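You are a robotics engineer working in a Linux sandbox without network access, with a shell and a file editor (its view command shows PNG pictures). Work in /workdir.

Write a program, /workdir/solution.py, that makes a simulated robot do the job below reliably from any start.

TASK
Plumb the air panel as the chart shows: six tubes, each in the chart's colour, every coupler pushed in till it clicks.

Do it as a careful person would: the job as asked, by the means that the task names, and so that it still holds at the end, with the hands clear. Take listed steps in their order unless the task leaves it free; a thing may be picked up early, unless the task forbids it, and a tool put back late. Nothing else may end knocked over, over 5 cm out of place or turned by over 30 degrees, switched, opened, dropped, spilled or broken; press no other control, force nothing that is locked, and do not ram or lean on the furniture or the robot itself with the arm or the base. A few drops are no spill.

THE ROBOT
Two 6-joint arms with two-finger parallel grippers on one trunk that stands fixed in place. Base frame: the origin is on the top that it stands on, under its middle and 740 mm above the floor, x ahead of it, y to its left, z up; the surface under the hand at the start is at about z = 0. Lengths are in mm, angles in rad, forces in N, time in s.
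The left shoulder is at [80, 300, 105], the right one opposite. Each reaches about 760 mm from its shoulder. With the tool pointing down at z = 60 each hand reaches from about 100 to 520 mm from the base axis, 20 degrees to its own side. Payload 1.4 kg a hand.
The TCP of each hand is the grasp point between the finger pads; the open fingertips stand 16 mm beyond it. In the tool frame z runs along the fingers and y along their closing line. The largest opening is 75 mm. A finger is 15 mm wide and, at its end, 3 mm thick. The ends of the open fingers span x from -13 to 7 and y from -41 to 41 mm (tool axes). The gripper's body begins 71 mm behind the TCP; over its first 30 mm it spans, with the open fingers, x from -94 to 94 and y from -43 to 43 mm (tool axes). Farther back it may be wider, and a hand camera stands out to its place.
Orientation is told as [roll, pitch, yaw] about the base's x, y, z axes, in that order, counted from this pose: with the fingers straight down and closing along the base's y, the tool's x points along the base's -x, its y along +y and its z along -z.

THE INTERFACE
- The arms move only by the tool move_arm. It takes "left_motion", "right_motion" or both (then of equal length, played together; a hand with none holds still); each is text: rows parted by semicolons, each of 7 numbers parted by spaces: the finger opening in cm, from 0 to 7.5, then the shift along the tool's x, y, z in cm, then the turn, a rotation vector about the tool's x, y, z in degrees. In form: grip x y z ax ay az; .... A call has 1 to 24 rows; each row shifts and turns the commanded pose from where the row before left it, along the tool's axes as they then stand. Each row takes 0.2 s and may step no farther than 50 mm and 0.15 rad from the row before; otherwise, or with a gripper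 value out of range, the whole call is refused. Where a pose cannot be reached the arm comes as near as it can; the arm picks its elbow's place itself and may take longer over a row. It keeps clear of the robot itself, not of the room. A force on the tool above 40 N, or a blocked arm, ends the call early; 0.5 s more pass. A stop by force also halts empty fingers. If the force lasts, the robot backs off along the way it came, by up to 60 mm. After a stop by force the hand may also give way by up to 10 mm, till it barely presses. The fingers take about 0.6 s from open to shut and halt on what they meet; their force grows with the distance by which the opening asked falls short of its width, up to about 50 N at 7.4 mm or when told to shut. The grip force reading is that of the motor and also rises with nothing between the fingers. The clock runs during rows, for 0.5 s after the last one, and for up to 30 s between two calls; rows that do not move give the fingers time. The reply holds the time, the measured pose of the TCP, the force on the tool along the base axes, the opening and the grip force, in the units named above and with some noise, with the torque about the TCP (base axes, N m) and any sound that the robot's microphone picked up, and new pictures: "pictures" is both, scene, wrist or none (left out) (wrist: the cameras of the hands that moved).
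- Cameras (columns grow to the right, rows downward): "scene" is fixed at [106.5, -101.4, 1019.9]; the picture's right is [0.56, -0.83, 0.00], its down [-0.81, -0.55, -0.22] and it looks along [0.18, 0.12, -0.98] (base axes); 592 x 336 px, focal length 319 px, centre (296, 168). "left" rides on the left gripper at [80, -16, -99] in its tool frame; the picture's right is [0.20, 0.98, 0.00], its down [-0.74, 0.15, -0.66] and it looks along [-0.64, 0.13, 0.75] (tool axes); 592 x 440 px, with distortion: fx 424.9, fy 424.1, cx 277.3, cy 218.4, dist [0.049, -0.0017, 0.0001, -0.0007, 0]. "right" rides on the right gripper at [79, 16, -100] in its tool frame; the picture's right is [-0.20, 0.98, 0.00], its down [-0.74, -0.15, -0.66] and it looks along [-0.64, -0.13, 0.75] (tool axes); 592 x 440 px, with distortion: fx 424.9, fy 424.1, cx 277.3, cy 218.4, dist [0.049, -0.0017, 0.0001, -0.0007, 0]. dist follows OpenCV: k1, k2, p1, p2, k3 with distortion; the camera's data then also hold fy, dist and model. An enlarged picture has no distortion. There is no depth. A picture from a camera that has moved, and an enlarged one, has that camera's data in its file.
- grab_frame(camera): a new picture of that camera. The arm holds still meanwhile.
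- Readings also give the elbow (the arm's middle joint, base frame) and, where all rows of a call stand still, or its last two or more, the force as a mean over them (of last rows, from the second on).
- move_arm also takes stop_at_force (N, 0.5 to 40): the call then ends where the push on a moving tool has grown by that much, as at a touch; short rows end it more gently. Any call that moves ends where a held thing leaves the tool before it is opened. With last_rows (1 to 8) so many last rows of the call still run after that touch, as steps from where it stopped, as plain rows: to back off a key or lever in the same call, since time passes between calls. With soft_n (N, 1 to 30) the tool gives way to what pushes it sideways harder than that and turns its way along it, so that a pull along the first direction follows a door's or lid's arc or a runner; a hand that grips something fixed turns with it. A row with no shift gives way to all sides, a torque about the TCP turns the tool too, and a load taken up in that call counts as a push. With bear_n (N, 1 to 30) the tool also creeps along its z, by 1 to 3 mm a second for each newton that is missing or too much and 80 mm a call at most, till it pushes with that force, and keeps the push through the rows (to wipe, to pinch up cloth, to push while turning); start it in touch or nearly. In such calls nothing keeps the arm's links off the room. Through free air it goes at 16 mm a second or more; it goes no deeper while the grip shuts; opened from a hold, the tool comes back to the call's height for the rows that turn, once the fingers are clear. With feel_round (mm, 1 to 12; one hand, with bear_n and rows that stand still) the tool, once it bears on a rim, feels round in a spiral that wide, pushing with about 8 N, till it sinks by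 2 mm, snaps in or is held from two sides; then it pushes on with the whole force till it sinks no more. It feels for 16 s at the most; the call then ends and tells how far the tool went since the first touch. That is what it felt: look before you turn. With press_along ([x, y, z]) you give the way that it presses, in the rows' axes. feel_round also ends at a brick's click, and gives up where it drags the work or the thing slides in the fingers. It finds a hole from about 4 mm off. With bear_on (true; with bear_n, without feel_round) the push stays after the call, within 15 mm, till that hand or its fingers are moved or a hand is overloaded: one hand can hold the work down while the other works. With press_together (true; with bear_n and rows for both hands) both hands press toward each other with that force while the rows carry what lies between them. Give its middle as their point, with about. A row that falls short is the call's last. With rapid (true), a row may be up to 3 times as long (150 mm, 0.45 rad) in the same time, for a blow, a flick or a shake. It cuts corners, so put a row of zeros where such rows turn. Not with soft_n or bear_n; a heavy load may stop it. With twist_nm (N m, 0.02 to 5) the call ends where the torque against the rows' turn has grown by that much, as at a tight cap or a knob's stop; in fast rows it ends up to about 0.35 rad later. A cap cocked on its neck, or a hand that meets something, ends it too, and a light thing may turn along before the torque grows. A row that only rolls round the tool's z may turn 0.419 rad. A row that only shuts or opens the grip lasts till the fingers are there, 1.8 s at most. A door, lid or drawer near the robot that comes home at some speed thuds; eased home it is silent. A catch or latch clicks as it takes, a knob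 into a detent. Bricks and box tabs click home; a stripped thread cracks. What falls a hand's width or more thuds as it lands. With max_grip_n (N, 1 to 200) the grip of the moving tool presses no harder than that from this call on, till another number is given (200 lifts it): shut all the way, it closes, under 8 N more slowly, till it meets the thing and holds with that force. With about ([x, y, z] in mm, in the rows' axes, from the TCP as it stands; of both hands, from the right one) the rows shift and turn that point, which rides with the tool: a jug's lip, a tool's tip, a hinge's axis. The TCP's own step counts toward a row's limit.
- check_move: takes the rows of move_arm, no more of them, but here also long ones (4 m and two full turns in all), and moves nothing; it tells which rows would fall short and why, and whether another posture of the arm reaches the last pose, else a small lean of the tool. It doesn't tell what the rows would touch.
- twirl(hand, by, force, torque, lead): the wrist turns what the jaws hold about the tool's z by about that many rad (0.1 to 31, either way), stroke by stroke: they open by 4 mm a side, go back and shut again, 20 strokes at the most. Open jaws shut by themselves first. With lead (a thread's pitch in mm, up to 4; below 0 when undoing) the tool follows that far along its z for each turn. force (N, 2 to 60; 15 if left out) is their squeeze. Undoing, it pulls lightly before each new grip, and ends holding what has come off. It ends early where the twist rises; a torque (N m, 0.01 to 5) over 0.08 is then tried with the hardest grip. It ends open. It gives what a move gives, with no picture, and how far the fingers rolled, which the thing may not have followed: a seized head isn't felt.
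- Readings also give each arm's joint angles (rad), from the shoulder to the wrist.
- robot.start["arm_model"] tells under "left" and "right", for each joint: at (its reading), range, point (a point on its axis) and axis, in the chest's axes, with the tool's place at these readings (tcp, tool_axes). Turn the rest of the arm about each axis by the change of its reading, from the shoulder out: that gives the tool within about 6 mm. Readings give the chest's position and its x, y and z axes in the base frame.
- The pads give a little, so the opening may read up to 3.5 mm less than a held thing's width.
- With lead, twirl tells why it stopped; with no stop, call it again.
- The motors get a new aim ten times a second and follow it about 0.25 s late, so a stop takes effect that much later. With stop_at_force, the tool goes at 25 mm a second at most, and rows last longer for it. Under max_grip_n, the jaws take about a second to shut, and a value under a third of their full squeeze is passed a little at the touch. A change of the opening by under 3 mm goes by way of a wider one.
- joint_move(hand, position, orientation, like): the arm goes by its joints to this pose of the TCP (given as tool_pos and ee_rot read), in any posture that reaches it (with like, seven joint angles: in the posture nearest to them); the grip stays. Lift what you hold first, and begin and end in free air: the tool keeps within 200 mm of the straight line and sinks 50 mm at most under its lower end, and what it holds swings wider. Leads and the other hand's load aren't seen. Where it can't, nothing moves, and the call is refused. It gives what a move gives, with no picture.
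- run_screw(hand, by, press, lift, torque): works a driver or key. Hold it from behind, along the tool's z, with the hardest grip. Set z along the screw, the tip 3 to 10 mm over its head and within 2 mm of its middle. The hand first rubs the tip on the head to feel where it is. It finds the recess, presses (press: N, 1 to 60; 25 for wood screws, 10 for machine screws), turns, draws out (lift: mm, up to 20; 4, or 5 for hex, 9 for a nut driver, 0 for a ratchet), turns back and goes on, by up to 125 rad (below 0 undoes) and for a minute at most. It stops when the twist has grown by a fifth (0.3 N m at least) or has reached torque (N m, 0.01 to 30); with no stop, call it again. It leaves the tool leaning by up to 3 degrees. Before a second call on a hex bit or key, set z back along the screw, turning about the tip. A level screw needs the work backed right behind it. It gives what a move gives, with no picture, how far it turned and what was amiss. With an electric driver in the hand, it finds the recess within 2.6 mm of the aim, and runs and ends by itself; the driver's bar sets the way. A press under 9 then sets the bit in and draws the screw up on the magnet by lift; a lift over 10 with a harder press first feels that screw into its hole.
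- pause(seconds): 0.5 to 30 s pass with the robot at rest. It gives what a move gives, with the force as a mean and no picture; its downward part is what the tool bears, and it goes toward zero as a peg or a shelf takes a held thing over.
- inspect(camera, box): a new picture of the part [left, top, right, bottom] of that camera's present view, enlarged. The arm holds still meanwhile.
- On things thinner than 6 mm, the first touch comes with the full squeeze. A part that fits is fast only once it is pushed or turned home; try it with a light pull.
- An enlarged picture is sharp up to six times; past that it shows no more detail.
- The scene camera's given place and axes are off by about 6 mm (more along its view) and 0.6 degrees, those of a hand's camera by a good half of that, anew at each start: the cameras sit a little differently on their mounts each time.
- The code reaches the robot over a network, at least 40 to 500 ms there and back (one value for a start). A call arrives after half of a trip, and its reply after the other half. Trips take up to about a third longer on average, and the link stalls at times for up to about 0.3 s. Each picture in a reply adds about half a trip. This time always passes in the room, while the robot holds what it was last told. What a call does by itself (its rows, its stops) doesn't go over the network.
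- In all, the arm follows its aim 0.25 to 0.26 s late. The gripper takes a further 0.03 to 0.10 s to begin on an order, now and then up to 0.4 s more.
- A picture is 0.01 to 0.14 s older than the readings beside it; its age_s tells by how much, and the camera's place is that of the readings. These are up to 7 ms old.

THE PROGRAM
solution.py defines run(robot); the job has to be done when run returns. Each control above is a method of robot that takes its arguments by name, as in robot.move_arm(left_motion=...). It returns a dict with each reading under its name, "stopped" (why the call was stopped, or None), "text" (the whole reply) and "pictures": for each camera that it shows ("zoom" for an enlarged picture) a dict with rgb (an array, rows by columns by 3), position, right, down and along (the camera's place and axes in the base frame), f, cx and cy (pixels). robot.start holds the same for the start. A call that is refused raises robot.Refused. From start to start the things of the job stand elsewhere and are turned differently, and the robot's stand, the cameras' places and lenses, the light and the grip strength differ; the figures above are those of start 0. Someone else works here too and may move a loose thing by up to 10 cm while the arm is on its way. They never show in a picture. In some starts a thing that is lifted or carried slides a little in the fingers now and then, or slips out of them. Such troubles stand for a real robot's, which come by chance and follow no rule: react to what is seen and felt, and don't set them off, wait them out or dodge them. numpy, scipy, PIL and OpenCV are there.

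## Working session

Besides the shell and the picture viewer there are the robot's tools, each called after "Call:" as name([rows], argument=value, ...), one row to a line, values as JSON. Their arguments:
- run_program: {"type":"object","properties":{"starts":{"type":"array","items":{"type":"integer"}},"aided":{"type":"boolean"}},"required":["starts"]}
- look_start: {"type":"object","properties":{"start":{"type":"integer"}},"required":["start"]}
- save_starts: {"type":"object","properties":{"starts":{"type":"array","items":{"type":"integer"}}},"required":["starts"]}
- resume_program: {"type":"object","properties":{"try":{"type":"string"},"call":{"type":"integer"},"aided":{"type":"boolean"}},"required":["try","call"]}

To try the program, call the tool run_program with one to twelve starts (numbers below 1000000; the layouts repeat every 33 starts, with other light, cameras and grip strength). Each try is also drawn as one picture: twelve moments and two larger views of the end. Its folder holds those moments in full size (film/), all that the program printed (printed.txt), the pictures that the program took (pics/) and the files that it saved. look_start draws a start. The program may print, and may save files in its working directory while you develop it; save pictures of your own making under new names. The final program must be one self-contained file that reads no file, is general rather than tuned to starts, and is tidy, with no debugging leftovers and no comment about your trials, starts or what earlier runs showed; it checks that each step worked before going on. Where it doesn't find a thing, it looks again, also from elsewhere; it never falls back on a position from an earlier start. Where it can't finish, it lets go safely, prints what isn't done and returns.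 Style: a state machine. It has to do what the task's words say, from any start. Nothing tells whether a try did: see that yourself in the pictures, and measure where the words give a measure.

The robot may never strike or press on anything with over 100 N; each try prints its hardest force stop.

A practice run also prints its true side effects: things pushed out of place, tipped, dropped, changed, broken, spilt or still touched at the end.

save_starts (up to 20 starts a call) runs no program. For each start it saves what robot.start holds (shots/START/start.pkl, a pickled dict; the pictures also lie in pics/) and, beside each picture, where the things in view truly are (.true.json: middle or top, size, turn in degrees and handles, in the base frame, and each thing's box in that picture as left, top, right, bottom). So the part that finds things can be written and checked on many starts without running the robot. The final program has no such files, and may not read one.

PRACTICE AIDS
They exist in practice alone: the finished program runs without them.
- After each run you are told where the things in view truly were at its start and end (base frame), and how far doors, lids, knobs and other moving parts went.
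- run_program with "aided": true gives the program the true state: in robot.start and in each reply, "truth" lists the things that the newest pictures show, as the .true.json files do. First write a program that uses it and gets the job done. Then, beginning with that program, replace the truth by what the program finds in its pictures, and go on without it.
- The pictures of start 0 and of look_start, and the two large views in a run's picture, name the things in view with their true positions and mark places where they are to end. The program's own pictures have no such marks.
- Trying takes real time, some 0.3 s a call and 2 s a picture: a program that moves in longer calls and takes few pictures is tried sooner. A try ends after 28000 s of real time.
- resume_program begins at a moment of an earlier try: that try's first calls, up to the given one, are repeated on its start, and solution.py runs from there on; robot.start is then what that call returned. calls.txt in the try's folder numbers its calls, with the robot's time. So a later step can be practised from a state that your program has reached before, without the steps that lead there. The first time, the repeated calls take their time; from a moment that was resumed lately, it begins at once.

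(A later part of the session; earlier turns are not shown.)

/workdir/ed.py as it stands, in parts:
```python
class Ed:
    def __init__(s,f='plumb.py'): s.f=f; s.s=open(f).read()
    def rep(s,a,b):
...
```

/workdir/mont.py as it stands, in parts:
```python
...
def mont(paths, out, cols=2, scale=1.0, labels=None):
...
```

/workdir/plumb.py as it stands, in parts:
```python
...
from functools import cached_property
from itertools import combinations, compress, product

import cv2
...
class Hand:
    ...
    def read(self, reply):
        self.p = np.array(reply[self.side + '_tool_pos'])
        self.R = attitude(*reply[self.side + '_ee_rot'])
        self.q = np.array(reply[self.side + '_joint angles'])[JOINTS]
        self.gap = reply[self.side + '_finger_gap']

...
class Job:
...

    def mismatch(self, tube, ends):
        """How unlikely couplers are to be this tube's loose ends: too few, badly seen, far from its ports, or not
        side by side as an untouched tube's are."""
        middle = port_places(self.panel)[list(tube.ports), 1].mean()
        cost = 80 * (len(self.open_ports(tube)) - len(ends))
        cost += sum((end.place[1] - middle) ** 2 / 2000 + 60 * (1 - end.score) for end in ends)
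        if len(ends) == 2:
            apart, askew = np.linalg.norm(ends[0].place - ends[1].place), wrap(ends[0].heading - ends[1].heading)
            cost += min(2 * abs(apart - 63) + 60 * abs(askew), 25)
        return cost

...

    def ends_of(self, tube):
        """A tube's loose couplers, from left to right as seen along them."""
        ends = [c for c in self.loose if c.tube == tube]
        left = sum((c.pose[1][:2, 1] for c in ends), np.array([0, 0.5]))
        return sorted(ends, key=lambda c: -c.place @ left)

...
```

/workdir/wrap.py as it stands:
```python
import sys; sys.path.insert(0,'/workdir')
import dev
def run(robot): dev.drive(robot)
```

Call:
run_program(starts=[200,201,204,206,208,209,210,211,213,214,218,219], aided=false)

```text
start 200: the program ran to its end; ended at 261 s after 143 calls; force stops 0; side effects: none; picture: runs/028_start200/film.png
truly, at the start (base frame, mm): black air tube middle [255.0, 311.0, 4.0]; black coupler middle [347.0, 370.0, 7.0], turned -74.0 degrees; black coupler middle [364.0, 309.0, 7.0], turned -74.0 degrees; blue air tube middle [271.0, 186.0, 4.0]; blue coupler middle [368.0, 237.0, 7.0], turned -79.0 degrees; blue coupler middle [380.0, 174.0, 7.0], turned -79.0 degrees; yellow air tube middle [273.0, 47.0, 4.0]; yellow coupler middle [381.0, 61.0, 7.0], turned -100.0 degrees; yellow coupler middle [371.0, -2.0, 7.0], turned -100.0 degrees; blue air tube middle [247.0, -77.0, 4.0]; blue coupler middle [354.0, -60.0, 7.0], turned -98.0 degrees; blue coupler middle [345.0, -124.0, 7.0], turned -98.0 degrees; yellow air tube middle [214.0, -217.0, 4.0]; yellow coupler middle [310.0, -166.0, 7.0], turned -79.0 degrees; yellow coupler middle [322.0, -229.0, 7.0], turned -79.0 degrees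; black air tube middle [286.0, -393.0, 4.0]
truly, at the end (base frame, mm): black air tube middle [344.0, 195.0, 27.0]; black coupler middle [435.0, 300.0, 40.0], turned -90.0 degrees; black coupler middle [435.0, 90.0, 40.0], turned -90.0 degrees; blue air tube middle [339.0, 135.0, 23.0]; blue coupler middle [435.0, 220.0, 40.0], turned -90.0 degrees; blue coupler middle [435.0, 50.0, 40.0], turned -90.0 degrees; yellow air tube middle [338.0, 88.0, 20.0]; yellow coupler middle [435.0, 170.0, 39.0], turned -89.0 degrees; yellow coupler middle [435.0, 10.0, 40.0], turned -90.0 degrees; blue air tube middle [338.0, -110.0, 21.0]; blue coupler middle [435.0, -30.0, 40.0], turned -90.0 degrees; blue coupler middle [435.0, -190.0, 40.0], turned -90.0 degrees; yellow air tube middle [339.0, -155.0, 23.0]; yellow coupler middle [435.0, -70.0, 40.0], turned -90.0 degrees; yellow coupler middle [435.0, -240.0, 40.0], turned -90.0 degrees; black air tube middle [344.0, -215.0, 27.0]

start 201: the program ran to its end; ended at 267 s after 148 calls; force stops 0; side effects: none; picture: runs/028_start201/film.png
truly, at the start (base frame, mm): black air tube middle [302.0, 306.0, 4.0]; black coupler middle [408.0, 329.0, 7.0], turned -95.0 degrees; black coupler middle [403.0, 265.0, 7.0], turned -95.0 degrees; blue air tube middle [265.0, 168.0, 4.0]; blue coupler middle [374.0, 162.0, 7.0], turned -110.0 degrees; blue coupler middle [352.0, 102.0, 7.0], turned -110.0 degrees; yellow air tube middle [237.0, 35.0, 4.0]; yellow coupler middle [346.0, 44.0, 7.0], turned -103.0 degrees; yellow coupler middle [332.0, -19.0, 7.0], turned -103.0 degrees; blue air tube middle [279.0, -99.0, 4.0]; blue coupler middle [380.0, -59.0, 7.0], turned -85.0 degrees; blue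 coupler middle [386.0, -122.0, 7.0], turned -85.0 degrees; yellow air tube middle [223.0, -254.0, 4.0]; yellow coupler middle [330.0, -234.0, 7.0], turned -97.0 degrees; yellow coupler middle [323.0, -298.0, 7.0], turned -97.0 degrees; black air tube middle [286.0, -423.0, 4.0]
truly, at the end (base frame, mm): black air tube middle [344.0, 144.0, 27.0]; black coupler middle [435.0, 250.0, 40.0], turned -90.0 degrees; black coupler middle [435.0, 40.0, 40.0], turned -90.0 degrees; blue air tube middle [338.0, 85.0, 21.0]; blue coupler middle [435.0, 170.0, 40.0], turned -90.0 degrees; blue coupler middle [434.0, 0.0, 40.0], turned -90.0 degrees; yellow air tube middle [337.0, 40.0, 24.0]; yellow coupler middle [435.0, 120.0, 40.0], turned -90.0 degrees; yellow coupler middle [435.0, -40.0, 40.0], turned -90.0 degrees; blue air tube middle [338.0, -160.0, 21.0]; blue coupler middle [435.0, -80.0, 40.0], turned -90.0 degrees; blue coupler middle [435.0, -240.0, 40.0], turned -90.0 degrees; yellow air tube middle [339.0, -205.0, 24.0]; yellow coupler middle [435.0, -120.0, 40.0], turned -90.0 degrees; yellow coupler middle [435.0, -290.0, 40.0], turned -90.0 degrees; black air tube middle [344.0, -265.0, 27.0]

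start 204: the program ran to its end; ended at 422 s after 227 calls; force stops 0; side effects: none; picture: runs/028_start204/film.png
truly, at the start (base frame, mm): black air tube middle [254.0, 271.0, 4.0]; black coupler middle [362.0, 280.0, 7.0], turned -102.0 degrees; black coupler middle [349.0, 218.0, 7.0], turned -102.0 degrees; blue air tube middle [192.0, 119.0, 4.0]; blue coupler middle [294.0, 157.0, 7.0], turned -87.0 degrees; blue coupler middle [298.0, 93.0, 7.0], turned -87.0 degrees; yellow air tube middle [229.0, -36.0, 4.0]; yellow coupler middle [312.0, 36.0, 7.0], turned -66.0 degrees; yellow coupler middle [338.0, -23.0, 7.0], turned -66.0 degrees; blue air tube middle [255.0, -125.0, 4.0]; blue coupler middle [356.0, -80.0, 7.0], turned -83.0 degrees; blue coupler middle [362.0, -144.0, 7.0], turned -84.0 degrees; yellow air tube middle [185.0, -163.0, 6.0]; yellow coupler middle [286.0, -114.0, 7.0], turned -78.0 degrees; yellow coupler middle [290.0, -178.0, 7.0], turned -80.0 degrees; black air tube middle [252.0, -347.0, 4.0]
truly, at the end (base frame, mm): black air tube middle [343.0, 144.0, 26.0]; black coupler middle [433.0, 250.0, 40.0], turned -90.0 degrees; black coupler middle [435.0, 40.0, 40.0], turned -90.0 degrees; blue air tube middle [338.0, 84.0, 23.0]; blue coupler middle [434.0, 170.0, 40.0], turned -90.0 degrees; blue coupler middle [435.0, 0.0, 40.0], turned -90.0 degrees; yellow air tube middle [337.0, 40.0, 21.0]; yellow coupler middle [434.0, 120.0, 40.0], turned -90.0 degrees; yellow coupler middle [435.0, -40.0, 40.0], turned -90.0 degrees; blue air tube middle [361.0, -207.0, 27.0]; blue coupler middle [433.0, -81.0, 40.0], turned -88.0 degrees; blue coupler middle [434.0, -240.0, 39.0], turned -90.0 degrees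; yellow air tube middle [339.0, -207.0, 24.0]; yellow coupler middle [435.0, -120.0, 40.0], turned -90.0 degrees; yellow coupler middle [435.0, -290.0, 40.0], turned -90.0 degrees; black air tube middle [344.0, -264.0, 27.0]

start 206: the program ran to its end; ended at 299 s after 155 calls; force stops 0; side effects: none; picture: runs/028_start206/film.png
truly, at the start (base frame, mm): black air tube middle [253.0, 264.0, 4.0]; black coupler middle [362.0, 279.0, 7.0], turned -99.0 degrees; black coupler middle [351.0, 216.0, 7.0], turned -99.0 degrees; blue air tube middle [250.0, 133.0, 4.0]; blue coupler middle [353.0, 169.0, 7.0], turned -88.0 degrees; blue coupler middle [355.0, 105.0, 7.0], turned -88.0 degrees; yellow air tube middle [260.0, 20.0, 4.0]; yellow coupler middle [369.0, 25.0, 7.0], turned -105.0 degrees; yellow coupler middle [353.0, -37.0, 7.0], turned -105.0 degrees; blue air tube middle [249.0, -119.0, 4.0]; blue coupler middle [350.0, -78.0, 7.0], turned -85.0 degrees; blue coupler middle [355.0, -141.0, 7.0], turned -85.0 degrees; yellow air tube middle [258.0, -219.0, 4.0]; yellow coupler middle [367.0, -229.0, 7.0], turned -112.0 degrees; yellow coupler middle [343.0, -289.0, 7.0], turned -112.0 degrees; black air tube middle [284.0, -411.0, 4.0]
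truly, at the end (base frame, mm): black air tube middle [343.0, 144.0, 27.0]; black coupler middle [435.0, 250.0, 40.0], turned -89.0 degrees; black coupler middle [435.0, 40.0, 40.0], turned -90.0 degrees; blue air tube middle [339.0, 84.0, 22.0]; blue coupler middle [435.0, 170.0, 40.0], turned -90.0 degrees; blue coupler middle [434.0, 0.0, 40.0], turned -90.0 degrees; yellow air tube middle [337.0, 40.0, 23.0]; yellow coupler middle [435.0, 120.0, 40.0], turned -90.0 degrees; yellow coupler middle [435.0, -40.0, 40.0], turned -90.0 degrees; blue air tube middle [337.0, -160.0, 23.0]; blue coupler middle [435.0, -80.0, 40.0], turned -90.0 degrees; blue coupler middle [435.0, -240.0, 40.0], turned -90.0 degrees; yellow air tube middle [339.0, -204.0, 22.0]; yellow coupler middle [435.0, -120.0, 40.0], turned -90.0 degrees; yellow coupler middle [435.0, -290.0, 40.0], turned -90.0 degrees; black air tube middle [344.0, -264.0, 27.0]

start 208: the program ran to its end; ended at 307 s after 147 calls; force stops 0; side effects: none; picture: runs/028_start208/film.png
truly, at the start (base frame, mm): black air tube middle [236.0, 366.0, 4.0]; black coupler middle [345.0, 371.0, 7.0], turned -105.0 degrees; black coupler middle [329.0, 309.0, 7.0], turned -105.0 degrees; blue air tube middle [254.0, 233.0, 4.0]; blue coupler middle [363.0, 237.0, 7.0], turned -105.0 degrees; blue coupler middle [346.0, 175.0, 7.0], turned -105.0 degrees; yellow air tube middle [227.0, 76.0, 4.0]; yellow coupler middle [335.0, 97.0, 7.0], turned -96.0 degrees; yellow coupler middle [328.0, 33.0, 7.0], turned -96.0 degrees; blue air tube middle [266.0, -40.0, 4.0]; blue coupler middle [370.0, -5.0, 7.0], turned -88.0 degrees; blue coupler middle [372.0, -69.0, 7.0], turned -88.0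 degrees; yellow air tube middle [179.0, -204.0, 4.0]; yellow coupler middle [272.0, -146.0, 7.0], turned -76.0 degrees; yellow coupler middle [288.0, -208.0, 7.0], turned -76.0 degrees; black air tube middle [248.0, -374.0, 4.0]
truly, at the end (base frame, mm): black air tube middle [344.0, 194.0, 26.0]; black coupler middle [435.0, 300.0, 40.0], turned -90.0 degrees; black coupler middle [435.0, 90.0, 40.0], turned -90.0 degrees; blue air tube middle [338.0, 135.0, 23.0]; blue coupler middle [435.0, 220.0, 40.0], turned -90.0 degrees; blue coupler middle [435.0, 50.0, 40.0], turned -90.0 degrees; yellow air tube middle [338.0, 90.0, 22.0]; yellow coupler middle [435.0, 170.0, 40.0], turned -90.0 degrees; yellow coupler middle [435.0, 10.0, 40.0], turned -90.0 degrees; blue air tube middle [338.0, -110.0, 21.0]; blue coupler middle [435.0, -30.0, 40.0], turned -90.0 degrees; blue coupler middle [435.0, -190.0, 40.0], turned -90.0 degrees; yellow air tube middle [338.0, -155.0, 23.0]; yellow coupler middle [435.0, -70.0, 40.0], turned -90.0 degrees; yellow coupler middle [435.0, -240.0, 40.0], turned -90.0 degrees; black air tube middle [344.0, -215.0, 26.0]

start 209: the program ran to its end; ended at 324 s after 168 calls; force stops 0; side effects: none; picture: runs/028_start209/film.png
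truly, at the start (base frame, mm): black air tube middle [268.0, 252.0, 6.0]; black coupler middle [336.0, 336.0, 7.0], turned -58.0 degrees; black coupler middle [373.0, 284.0, 7.0], turned -57.0 degrees; blue air tube middle [237.0, 223.0, 5.0]; blue coupler middle [348.0, 227.0, 8.0], turned -109.0 degrees; blue coupler middle [328.0, 162.0, 7.0], turned -105.0 degrees; yellow air tube middle [237.0, 96.0, 4.0]; yellow coupler middle [342.0, 124.0, 7.0], turned -92.0 degrees; yellow coupler middle [340.0, 60.0, 7.0], turned -92.0 degrees; blue air tube middle [258.0, -4.0, 4.0]; blue coupler middle [369.0, -16.0, 7.0], turned -108.0 degrees; blue coupler middle [341.0, -69.0, 7.0], turned -110.0 degrees; yellow air tube middle [284.0, -117.0, 4.0]; yellow coupler middle [392.0, -122.0, 7.0], turned -107.0 degrees; yellow coupler middle [372.0, -183.0, 7.0], turned -109.0 degrees; black air tube middle [179.0, -364.0, 4.0]
truly, at the end (base frame, mm): black air tube middle [347.0, 193.0, 35.0]; black coupler middle [435.0, 300.0, 40.0], turned -89.0 degrees; black coupler middle [435.0, 90.0, 40.0], turned -91.0 degrees; blue air tube middle [350.0, 129.0, 29.0]; blue coupler middle [435.0, 220.0, 40.0], turned -89.0 degrees; blue coupler middle [435.0, 50.0, 40.0], turned -90.0 degrees; yellow air tube middle [338.0, 87.0, 20.0]; yellow coupler middle [435.0, 170.0, 40.0], turned -90.0 degrees; yellow coupler middle [435.0, 10.0, 40.0], turned -90.0 degrees; blue air tube middle [339.0, -124.0, 24.0]; blue coupler middle [435.0, -30.0, 40.0], turned -90.0 degrees; blue coupler middle [435.0, -190.0, 40.0], turned -89.0 degrees; yellow air tube middle [340.0, -144.0, 23.0]; yellow coupler middle [435.0, -70.0, 40.0], turned -90.0 degrees; yellow coupler middle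 [435.0, -240.0, 40.0], turned -90.0 degrees; black air tube middle [344.0, -215.0, 27.0]

start 210: the program ran to its end; ended at 263 s after 144 calls; force stops 0; side effects: none; picture: runs/028_start210/film.png
truly, at the start (base frame, mm): black air tube middle [261.0, 385.0, 4.0]; black coupler middle [369.0, 369.0, 7.0], turned -116.0 degrees; black coupler middle [341.0, 311.0, 7.0], turned -116.0 degrees; blue air tube middle [248.0, 190.0, 4.0]; blue coupler middle [352.0, 223.0, 7.0], turned -89.0 degrees; blue coupler middle [353.0, 159.0, 7.0], turned -89.0 degrees; yellow air tube middle [229.0, 104.0, 4.0]; yellow coupler middle [338.0, 94.0, 7.0], turned -112.0 degrees; yellow coupler middle [314.0, 35.0, 7.0], turned -112.0 degrees; blue air tube middle [247.0, -6.0, 4.0]; blue coupler middle [356.0, -18.0, 7.0], turned -114.0 degrees; blue coupler middle [330.0, -77.0, 7.0], turned -114.0 degrees; yellow air tube middle [279.0, -126.0, 4.0]; yellow coupler middle [388.0, -122.0, 7.0], turned -105.0 degrees; yellow coupler middle [371.0, -183.0, 7.0], turned -105.0 degrees; black air tube middle [182.0, -356.0, 4.0]
truly, at the end (base frame, mm): black air tube middle [344.0, 195.0, 27.0]; black coupler middle [435.0, 300.0, 40.0], turned -90.0 degrees; black coupler middle [435.0, 90.0, 40.0], turned -90.0 degrees; blue air tube middle [338.0, 135.0, 24.0]; blue coupler middle [435.0, 220.0, 40.0], turned -90.0 degrees; blue coupler middle [435.0, 50.0, 40.0], turned -90.0 degrees; yellow air tube middle [338.0, 89.0, 22.0]; yellow coupler middle [435.0, 170.0, 40.0], turned -90.0 degrees; yellow coupler middle [435.0, 10.0, 40.0], turned -90.0 degrees; blue air tube middle [337.0, -108.0, 23.0]; blue coupler middle [435.0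, -30.0, 40.0], turned -90.0 degrees; blue coupler middle [435.0, -190.0, 40.0], turned -91.0 degrees; yellow air tube middle [339.0, -156.0, 21.0]; yellow coupler middle [435.0, -70.0, 40.0], turned -90.0 degrees; yellow coupler middle [435.0, -240.0, 40.0], turned -90.0 degrees; black air tube middle [344.0, -214.0, 27.0]

start 211: the program ran to its end; ended at 279 s after 157 calls; force stops 0; side effects: none; picture: runs/028_start211/film.png
truly, at the start (base frame, mm): black air tube middle [288.0, 256.0, 6.0]; black coupler middle [371.0, 326.0, 7.0], turned -68.0 degrees; black coupler middle [397.0, 268.0, 7.0], turned -66.0 degrees; blue air tube middle [263.0, 230.0, 5.0]; blue coupler middle [371.0, 215.0, 8.0], turned -114.0 degrees; blue coupler middle [344.0, 158.0, 7.0], turned -113.0 degrees; yellow air tube middle [275.0, 35.0, 4.0]; yellow coupler middle [366.0, 95.0, 7.0], turned -74.0 degrees; yellow coupler middle [384.0, 33.0, 7.0], turned -74.0 degrees; blue air tube middle [254.0, -107.0, 4.0]; blue coupler middle [355.0, -66.0, 7.0], turned -85.0 degrees; blue coupler middle [360.0, -130.0, 7.0], turned -85.0 degrees; yellow air tube middle [283.0, -229.0, 4.0]; yellow coupler middle [379.0, -176.0, 7.0], turned -78.0 degrees; yellow coupler middle [392.0, -239.0, 7.0], turned -78.0 degrees; black air tube middle [282.0, -380.0, 4.0]
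truly, at the end (base frame, mm): black air tube middle [350.0, 192.0, 34.0]; black coupler middle [435.0, 300.0, 40.0], turned -90.0 degrees; black coupler middle [435.0, 90.0, 40.0], turned -91.0 degrees; blue air tube middle [349.0, 128.0, 26.0]; blue coupler middle [435.0, 220.0, 40.0], turned -89.0 degrees; blue coupler middle [434.0, 50.0, 40.0], turned -90.0 degrees; yellow air tube middle [339.0, 82.0, 21.0]; yellow coupler middle [435.0, 170.0, 40.0], turned -90.0 degrees; yellow coupler middle [435.0, 10.0, 40.0], turned -90.0 degrees; blue air tube middle [337.0, -110.0, 23.0]; blue coupler middle [435.0, -30.0, 40.0], turned -90.0 degrees; blue coupler middle [435.0, -190.0, 40.0], turned -90.0 degrees; yellow air tube middle [339.0, -154.0, 21.0]; yellow coupler middle [435.0, -70.0, 39.0], turned -90.0 degrees; yellow coupler middle [435.0, -240.0, 40.0], turned -90.0 degrees; black air tube middle [344.0, -214.0, 27.0]

start 213: the program ran to its end; ended at 271 s after 145 calls; force stops 0; side effects: none; picture: runs/028_start213/film.png
truly, at the start (base frame, mm): black air tube middle [180.0, 414.0, 4.0]; black coupler middle [288.0, 397.0, 7.0], turned -116.0 degrees; black coupler middle [259.0, 340.0, 7.0], turned -116.0 degrees; blue air tube middle [251.0, 261.0, 4.0]; blue coupler middle [349.0, 308.0, 7.0], turned -81.0 degrees; blue coupler middle [359.0, 245.0, 7.0], turned -81.0 degrees; yellow air tube middle [267.0, 171.0, 4.0]; yellow coupler middle [375.0, 189.0, 7.0], turned -97.0 degrees; yellow coupler middle [366.0, 126.0, 7.0], turned -97.0 degrees; blue air tube middle [293.0, 63.0, 4.0]; blue coupler middle [402.0, 56.0, 7.0], turned -111.0 degrees; blue coupler middle [379.0, -4.0, 7.0], turned -111.0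 degrees; yellow air tube middle [240.0, -54.0, 4.0]; yellow coupler middle [347.0, -78.0, 7.0], turned -120.0 degrees; yellow coupler middle [315.0, -134.0, 7.0], turned -120.0 degrees; black air tube middle [261.0, -213.0, 4.0]
truly, at the end (base frame, mm): black air tube middle [344.0, 294.0, 28.0]; black coupler middle [435.0, 400.0, 40.0], turned -90.0 degrees; black coupler middle [435.0, 190.0, 40.0], turned -90.0 degrees; blue air tube middle [339.0, 234.0, 21.0]; blue coupler middle [435.0, 320.0, 40.0], turned -90.0 degrees; blue coupler middle [435.0, 150.0, 40.0], turned -90.0 degrees; yellow air tube middle [337.0, 190.0, 23.0]; yellow coupler middle [435.0, 270.0, 40.0], turned -90.0 degrees; yellow coupler middle [435.0, 110.0, 40.0], turned -90.0 degrees; blue air tube middle [338.0, -9.0, 21.0]; blue coupler middle [435.0, 70.0, 40.0], turned -90.0 degrees; blue coupler middle [435.0, -90.0, 40.0], turned -90.0 degrees; yellow air tube middle [337.0, -55.0, 22.0]; yellow coupler middle [433.0, 30.0, 40.0], turned -90.0 degrees; yellow coupler middle [434.0, -140.0, 40.0], turned -91.0 degrees; black air tube middle [344.0, -115.0, 26.0]

start 214: the program ran to its end; ended at 305 s after 172 calls; force stops 0; side effects: none; picture: runs/028_start214/film.png
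truly, at the start (base frame, mm): black air tube middle [265.0, 269.0, 4.0]; black coupler middle [353.0, 333.0, 7.0], turned -71.0 degrees; black coupler middle [374.0, 272.0, 7.0], turned -71.0 degrees; blue air tube middle [183.0, 120.0, 4.0]; blue coupler middle [273.0, 181.0, 7.0], turned -73.0 degrees; blue coupler middle [292.0, 120.0, 7.0], turned -73.0 degrees; yellow air tube middle [259.0, 65.0, 4.0]; yellow coupler middle [366.0, 103.0, 7.0], turned -98.0 degrees; yellow coupler middle [358.0, 40.0, 7.0], turned -98.0 degrees; blue air tube middle [247.0, -115.0, 4.0]; blue coupler middle [340.0, -57.0, 7.0], turned -75.0 degrees; blue coupler middle [356.0, -119.0, 7.0], turned -75.0 degrees; yellow air tube middle [237.0, -220.0, 4.0]; yellow coupler middle [341.0, -189.0, 7.0], turned -90.0 degrees; yellow coupler middle [341.0, -253.0, 7.0], turned -90.0 degrees; black air tube middle [271.0, -294.0, 4.0]
truly, at the end (base frame, mm): black air tube middle [344.0, 194.0, 27.0]; black coupler middle [435.0, 300.0, 40.0], turned -89.0 degrees; black coupler middle [435.0, 90.0, 40.0], turned -90.0 degrees; blue air tube middle [337.0, 134.0, 23.0]; blue coupler middle [433.0, 220.0, 40.0], turned -89.0 degrees; blue coupler middle [433.0, 50.0, 40.0], turned -90.0 degrees; yellow air tube middle [339.0, 80.0, 21.0]; yellow coupler middle [435.0, 170.0, 40.0], turned -90.0 degrees; yellow coupler middle [435.0, 10.0, 40.0], turned -90.0 degrees; blue air tube middle [338.0, -110.0, 21.0]; blue coupler middle [435.0, -30.0, 40.0], turned -90.0 degrees; blue coupler middle [435.0, -190.0, 40.0], turned -90.0 degrees; yellow air tube middle [339.0, -155.0, 23.0]; yellow coupler middle [435.0, -70.0, 40.0], turned -90.0 degrees; yellow coupler middle [435.0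, -240.0, 40.0], turned -90.0 degrees; black air tube middle [345.0, -224.0, 26.0]

start 218: the program ran to its end; ended at 293 s after 160 calls; force stops 0; side effects: none; picture: runs/028_start218/film.png
truly, at the start (base frame, mm): black air tube middle [249.0, 279.0, 4.0]; black coupler middle [356.0, 256.0, 7.0], turned -119.0 degrees; black coupler middle [325.0, 200.0, 7.0], turned -119.0 degrees; blue air tube middle [283.0, 112.0, 4.0]; blue coupler middle [390.0, 134.0, 7.0], turned -96.0 degrees; blue coupler middle [383.0, 70.0, 7.0], turned -96.0 degrees; yellow air tube middle [268.0, -19.0, 4.0]; yellow coupler middle [366.0, 28.0, 7.0], turned -81.0 degrees; yellow coupler middle [375.0, -35.0, 7.0], turned -81.0 degrees; blue air tube middle [229.0, -105.0, 4.0]; blue coupler middle [337.0, -88.0, 7.0], turned -98.0 degrees; blue coupler middle [328.0, -151.0, 7.0], turned -98.0 degrees; yellow air tube middle [242.0, -266.0, 4.0]; yellow coupler middle [339.0, -215.0, 7.0], turned -80.0 degrees; yellow coupler middle [351.0, -278.0, 7.0], turned -80.0 degrees; black air tube middle [271.0, -366.0, 4.0]
truly, at the end (base frame, mm): black air tube middle [344.0, 145.0, 27.0]; black coupler middle [435.0, 250.0, 40.0], turned -90.0 degrees; black coupler middle [435.0, 40.0, 40.0], turned -90.0 degrees; blue air tube middle [338.0, 85.0, 23.0]; blue coupler middle [435.0, 170.0, 40.0], turned -90.0 degrees; blue coupler middle [435.0, 0.0, 40.0], turned -90.0 degrees; yellow air tube middle [338.0, 39.0, 21.0]; yellow coupler middle [435.0, 120.0, 40.0], turned -90.0 degrees; yellow coupler middle [435.0, -40.0, 39.0], turned -90.0 degrees; blue air tube middle [337.0, -160.0, 23.0]; blue coupler middle [435.0, -80.0, 40.0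], turned -90.0 degrees; blue coupler middle [434.0, -240.0, 40.0], turned -90.0 degrees; yellow air tube middle [339.0, -206.0, 21.0]; yellow coupler middle [435.0, -120.0, 39.0], turned -90.0 degrees; yellow coupler middle [435.0, -290.0, 40.0], turned -90.0 degrees; black air tube middle [344.0, -264.0, 27.0]

start 219: the program ran to its end; ended at 399 s after 185 calls; force stops 0; side effects: none; picture: runs/028_start219/film.png
truly, at the start (base frame, mm): black air tube middle [187.0, 310.0, 4.0]; black coupler middle [293.0, 336.0, 7.0], turned -94.0 degrees; black coupler middle [289.0, 272.0, 7.0], turned -94.0 degrees; blue air tube middle [176.0, 120.0, 4.0]; blue coupler middle [266.0, 182.0, 7.0], turned -72.0 degrees; blue coupler middle [285.0, 121.0, 7.0], turned -72.0 degrees; yellow air tube middle [216.0, -16.0, 6.0]; yellow coupler middle [300.0, 61.0, 7.0], turned -60.0 degrees; yellow coupler middle [321.0, -6.0, 8.0], turned -66.0 degrees; blue air tube middle [273.0, -57.0, 4.0]; blue coupler middle [385.0, -60.0, 7.0], turned -108.0 degrees; blue coupler middle [358.0, -120.0, 7.0], turned -105.0 degrees; yellow air tube middle [265.0, -254.0, 4.0]; yellow coupler middle [344.0, -178.0, 7.0], turned -63.0 degrees; yellow coupler middle [373.0, -235.0, 7.0], turned -63.0 degrees; black air tube middle [298.0, -348.0, 4.0]
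truly, at the end (base frame, mm): black air tube middle [344.0, 195.0, 26.0]; black coupler middle [435.0, 300.0, 40.0], turned -90.0 degrees; black coupler middle [435.0, 90.0, 40.0], turned -91.0 degrees; blue air tube middle [338.0, 135.0, 23.0]; blue coupler middle [435.0, 220.0, 39.0], turned -90.0 degrees; blue coupler middle [435.0, 50.0, 40.0], turned -90.0 degrees; yellow air tube middle [338.0, 89.0, 21.0]; yellow coupler middle [434.0, 170.0, 40.0], turned -89.0 degrees; yellow coupler middle [435.0, 10.0, 40.0], turned -90.0 degrees; blue air tube middle [338.0, -110.0, 21.0]; blue coupler middle [435.0, -30.0, 40.0], turned -90.0 degrees; blue coupler middle [435.0, -190.0, 40.0], turned -90.0 degrees; yellow air tube middle [339.0, -155.0, 23.0]; yellow coupler middle [435.0, -70.0, 40.0], turned -90.0 degrees; yellow coupler middle [435.0, -240.0, 40.0], turned -90.0 degrees; black air tube middle [344.0, -215.0, 26.0]
```

```bash
cd /workdir && cat runs/028_start*/printed.txt | head; ls runs/028_start204 runs/028_start204/film; ls runs/028_start204/pics | tail -5; python3 -c "
from PIL import Image
print(Image.open('runs/028_start204/film.png').size)"
```

```text
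runs/028_start204:
calls.txt
film
film.png
pics
printed.txt
solution.py

runs/028_start204/film:
00_0s.png
01_23s.png
02_42s.png
03_69s.png
04_96s.png
05_125s.png
06_151s.png
07_191s.png
08_238s.png
09_297s.png
10_349s.png
11_422s.png
265_right.png
266_left.json
266_left.png
266_right.json
266_right.png
(1280, 1000)
```

View /workdir/runs/028_start204/film.png

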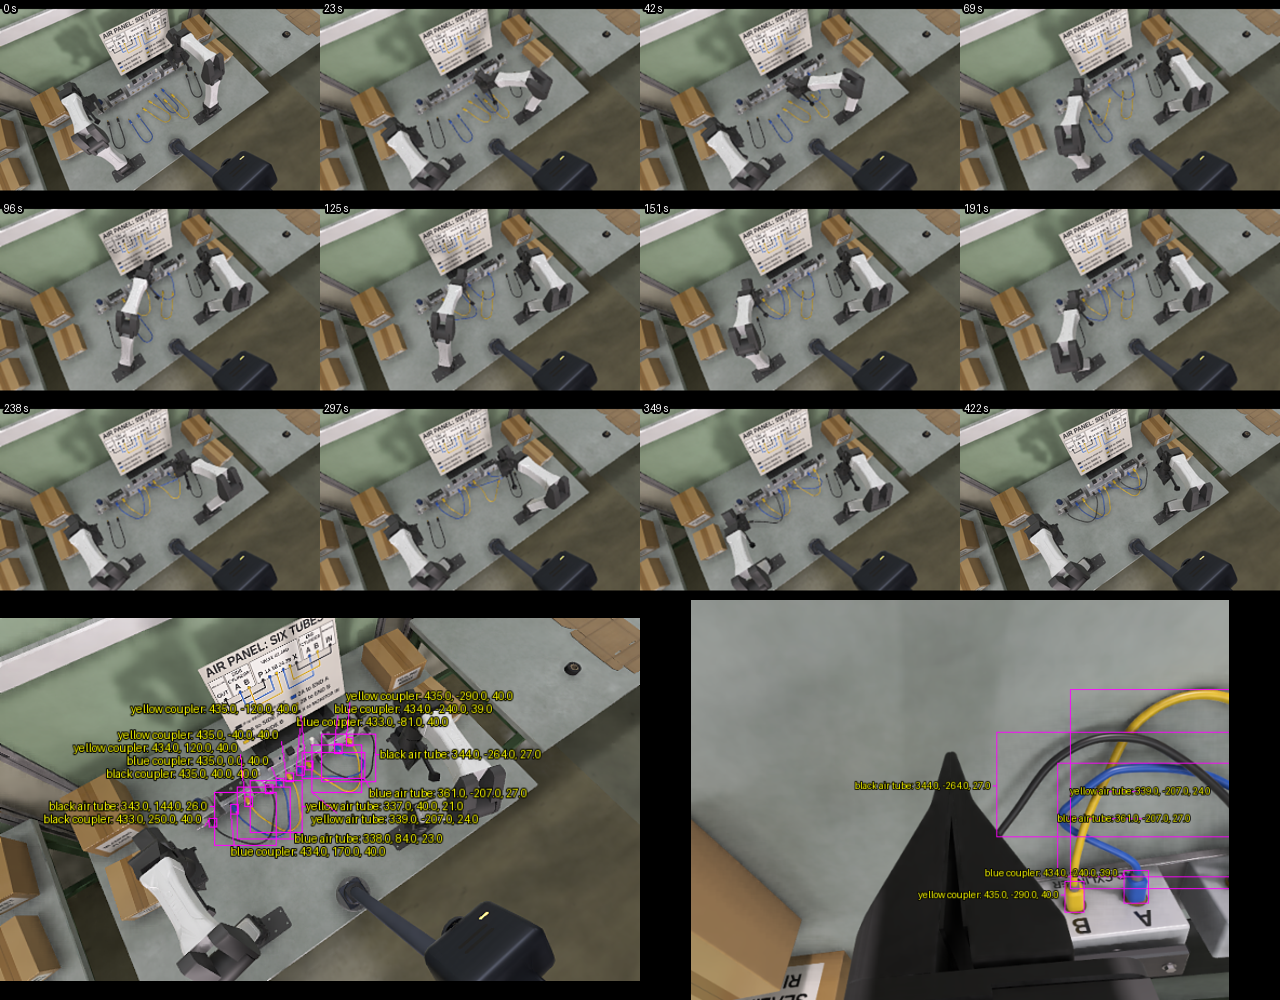

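```bash
cd /workdir && cat mont.py && cat > endpics.py <<'E'
import sys,glob,cv2,numpy as np
from mont import mont
# the last four wrist pictures (the final look at the ports) of each run
ims=[];names=[]
only=sys.argv[1]; cols=int(sys.argv[2]); scale=float(sys.argv[3])
for run in sys.argv[4:]:
    L=sorted(glob.glob(f'runs/{run}/pics/*_left.png'))[-2:]; R=sorted(glob.glob(f'runs/{run}/pics/*_right.png'))[-2:]
    fs=[L[1],L[0],R[0],R[1]]
    if only=='R': fs=fs[2:]
    for f in fs: ims.append(cv2.imread(f)); names.append(run[4:]+' '+f.split('/')[-1][:-4])
mont(ims,'v/a.png',cols,scale,names)
E
python3 endpics.py A 4 0.75 028_start204 028_start214 028_start209
```

```text
import sys, cv2, numpy as np
def mont(paths, out, cols=2, scale=1.0, labels=None):
    ims=[cv2.imread(p) if isinstance(p,str) else p for p in paths]
    ims=[cv2.resize(i,None,fx=scale,fy=scale,interpolation=cv2.INTER_CUBIC if scale>1 else cv2.INTER_AREA) if scale!=1 else i for i in ims]
    h=max(i.shape[0] for i in ims); w=max(i.shape[1] for i in ims)
    rows=(len(ims)+cols-1)//cols
    M=np.zeros((rows*h,cols*w,3),np.uint8)
    for k,i in enumerate(ims):
        r,c=divmod(k,cols)
        M[r*h:r*h+i.shape[0],c*w:c*w+i.shape[1]]=i
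        l=labels[k] if labels else (paths[k].split('/')[-1] if isinstance(paths[k],str) else str(k))
        cv2.putText(M,str(l),(c*w+4,r*h+14),cv2.FONT_HERSHEY_SIMPLEX,0.45,(0,0,255),1,cv2.LINE_AA)
    cv2.imwrite(out,M)
if __name__=='__main__':
    mont(sys.argv[4:], sys.argv[1], int(sys.argv[2]), float(sys.argv[3]))
```

View /workdir/v/a.png

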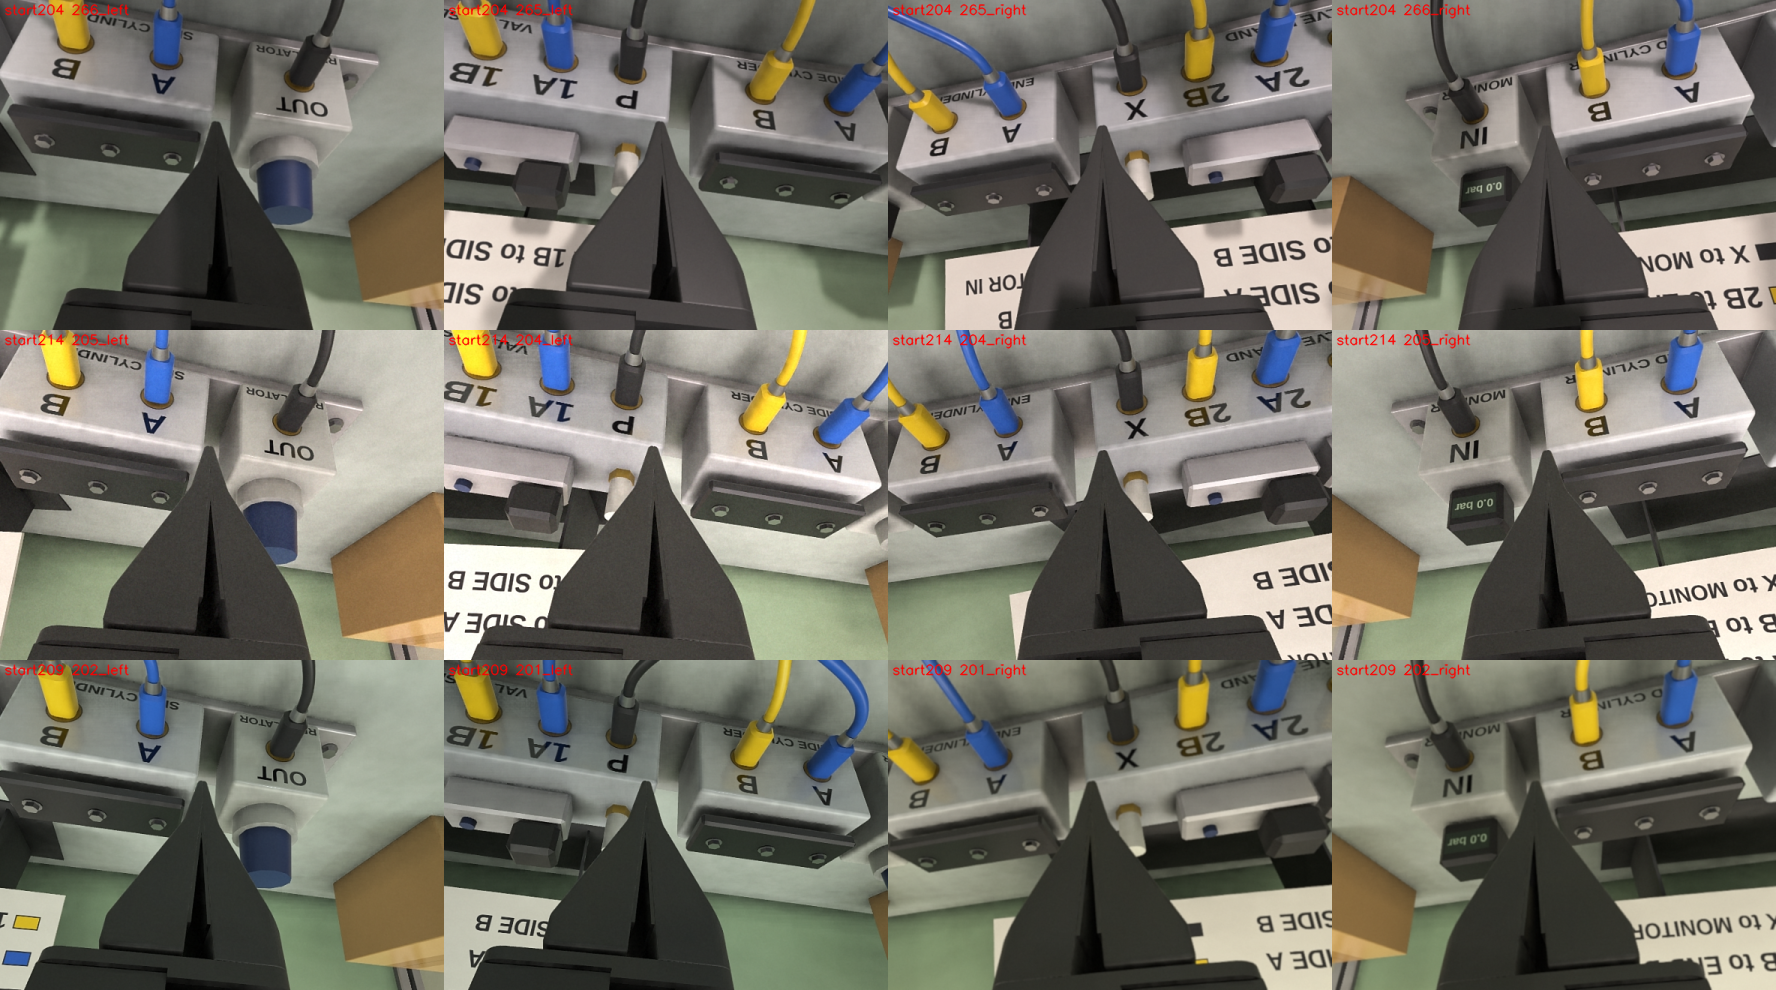

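```bash
cd /workdir && cp plumb.py plumb_tug.py && cp plumb_v6.py plumb.py && python3 - <<'E'
t=open('plumb_tug.py').read(); s=open('plumb.py').read()
def part(x): return x[x.index('    def mismatch('):x.index('    def ends_of(')]
s=s.replace(part(s),part(t)).replace('from itertools import combinations\n','from itertools import combinations, product\n')
open('plumb.py','w').write(s)
E
diff plumb_v6.py plumb.py; cp wrap.py solution.py; python3 -c "import dev; print('ok')"
```

```text
4c4
< from itertools import combinations
---
> from itertools import combinations, product
842c842,843
<         """How unlikely couplers are to be this tube's: far from its ports, or not side by side as its two ends lie."""
---
>         """How unlikely couplers are to be this tube's loose ends: too few, badly seen, far from its ports, or not
>         side by side as an untouched tube's are."""
844c845,846
<         cost = sum((end.place[1] - middle) ** 2 for end in ends) / 2000
---
>         cost = 80 * (len(self.open_ports(tube)) - len(ends))
>         cost += sum((end.place[1] - middle) ** 2 / 2000 + 60 * (1 - end.score) for end in ends)
855,858c857,860
<             first, second = (len(self.open_ports(tube)) for tube in tubes)
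<             found = distinct([c for c in sightings if c.colour == colour])[:first + second]
<             shares = [(ends, [c for c in found if c not in ends])
<                       for count in range(max(len(found) - second, 0), first + 1) for ends in combinations(found, count)]
---
>             found = distinct([c for c in sightings if c.colour == colour])[:6]
>             choices = [[ends for count in range(len(self.open_ports(tube)) + 1) for ends in combinations(found, count)]
>                        for tube in tubes]
>             shares = [share for share in product(*choices) if not set(share[0]) & set(share[1])]
862c864
<             self.loose += found
---
>                     self.loose.append(end)
ok
```

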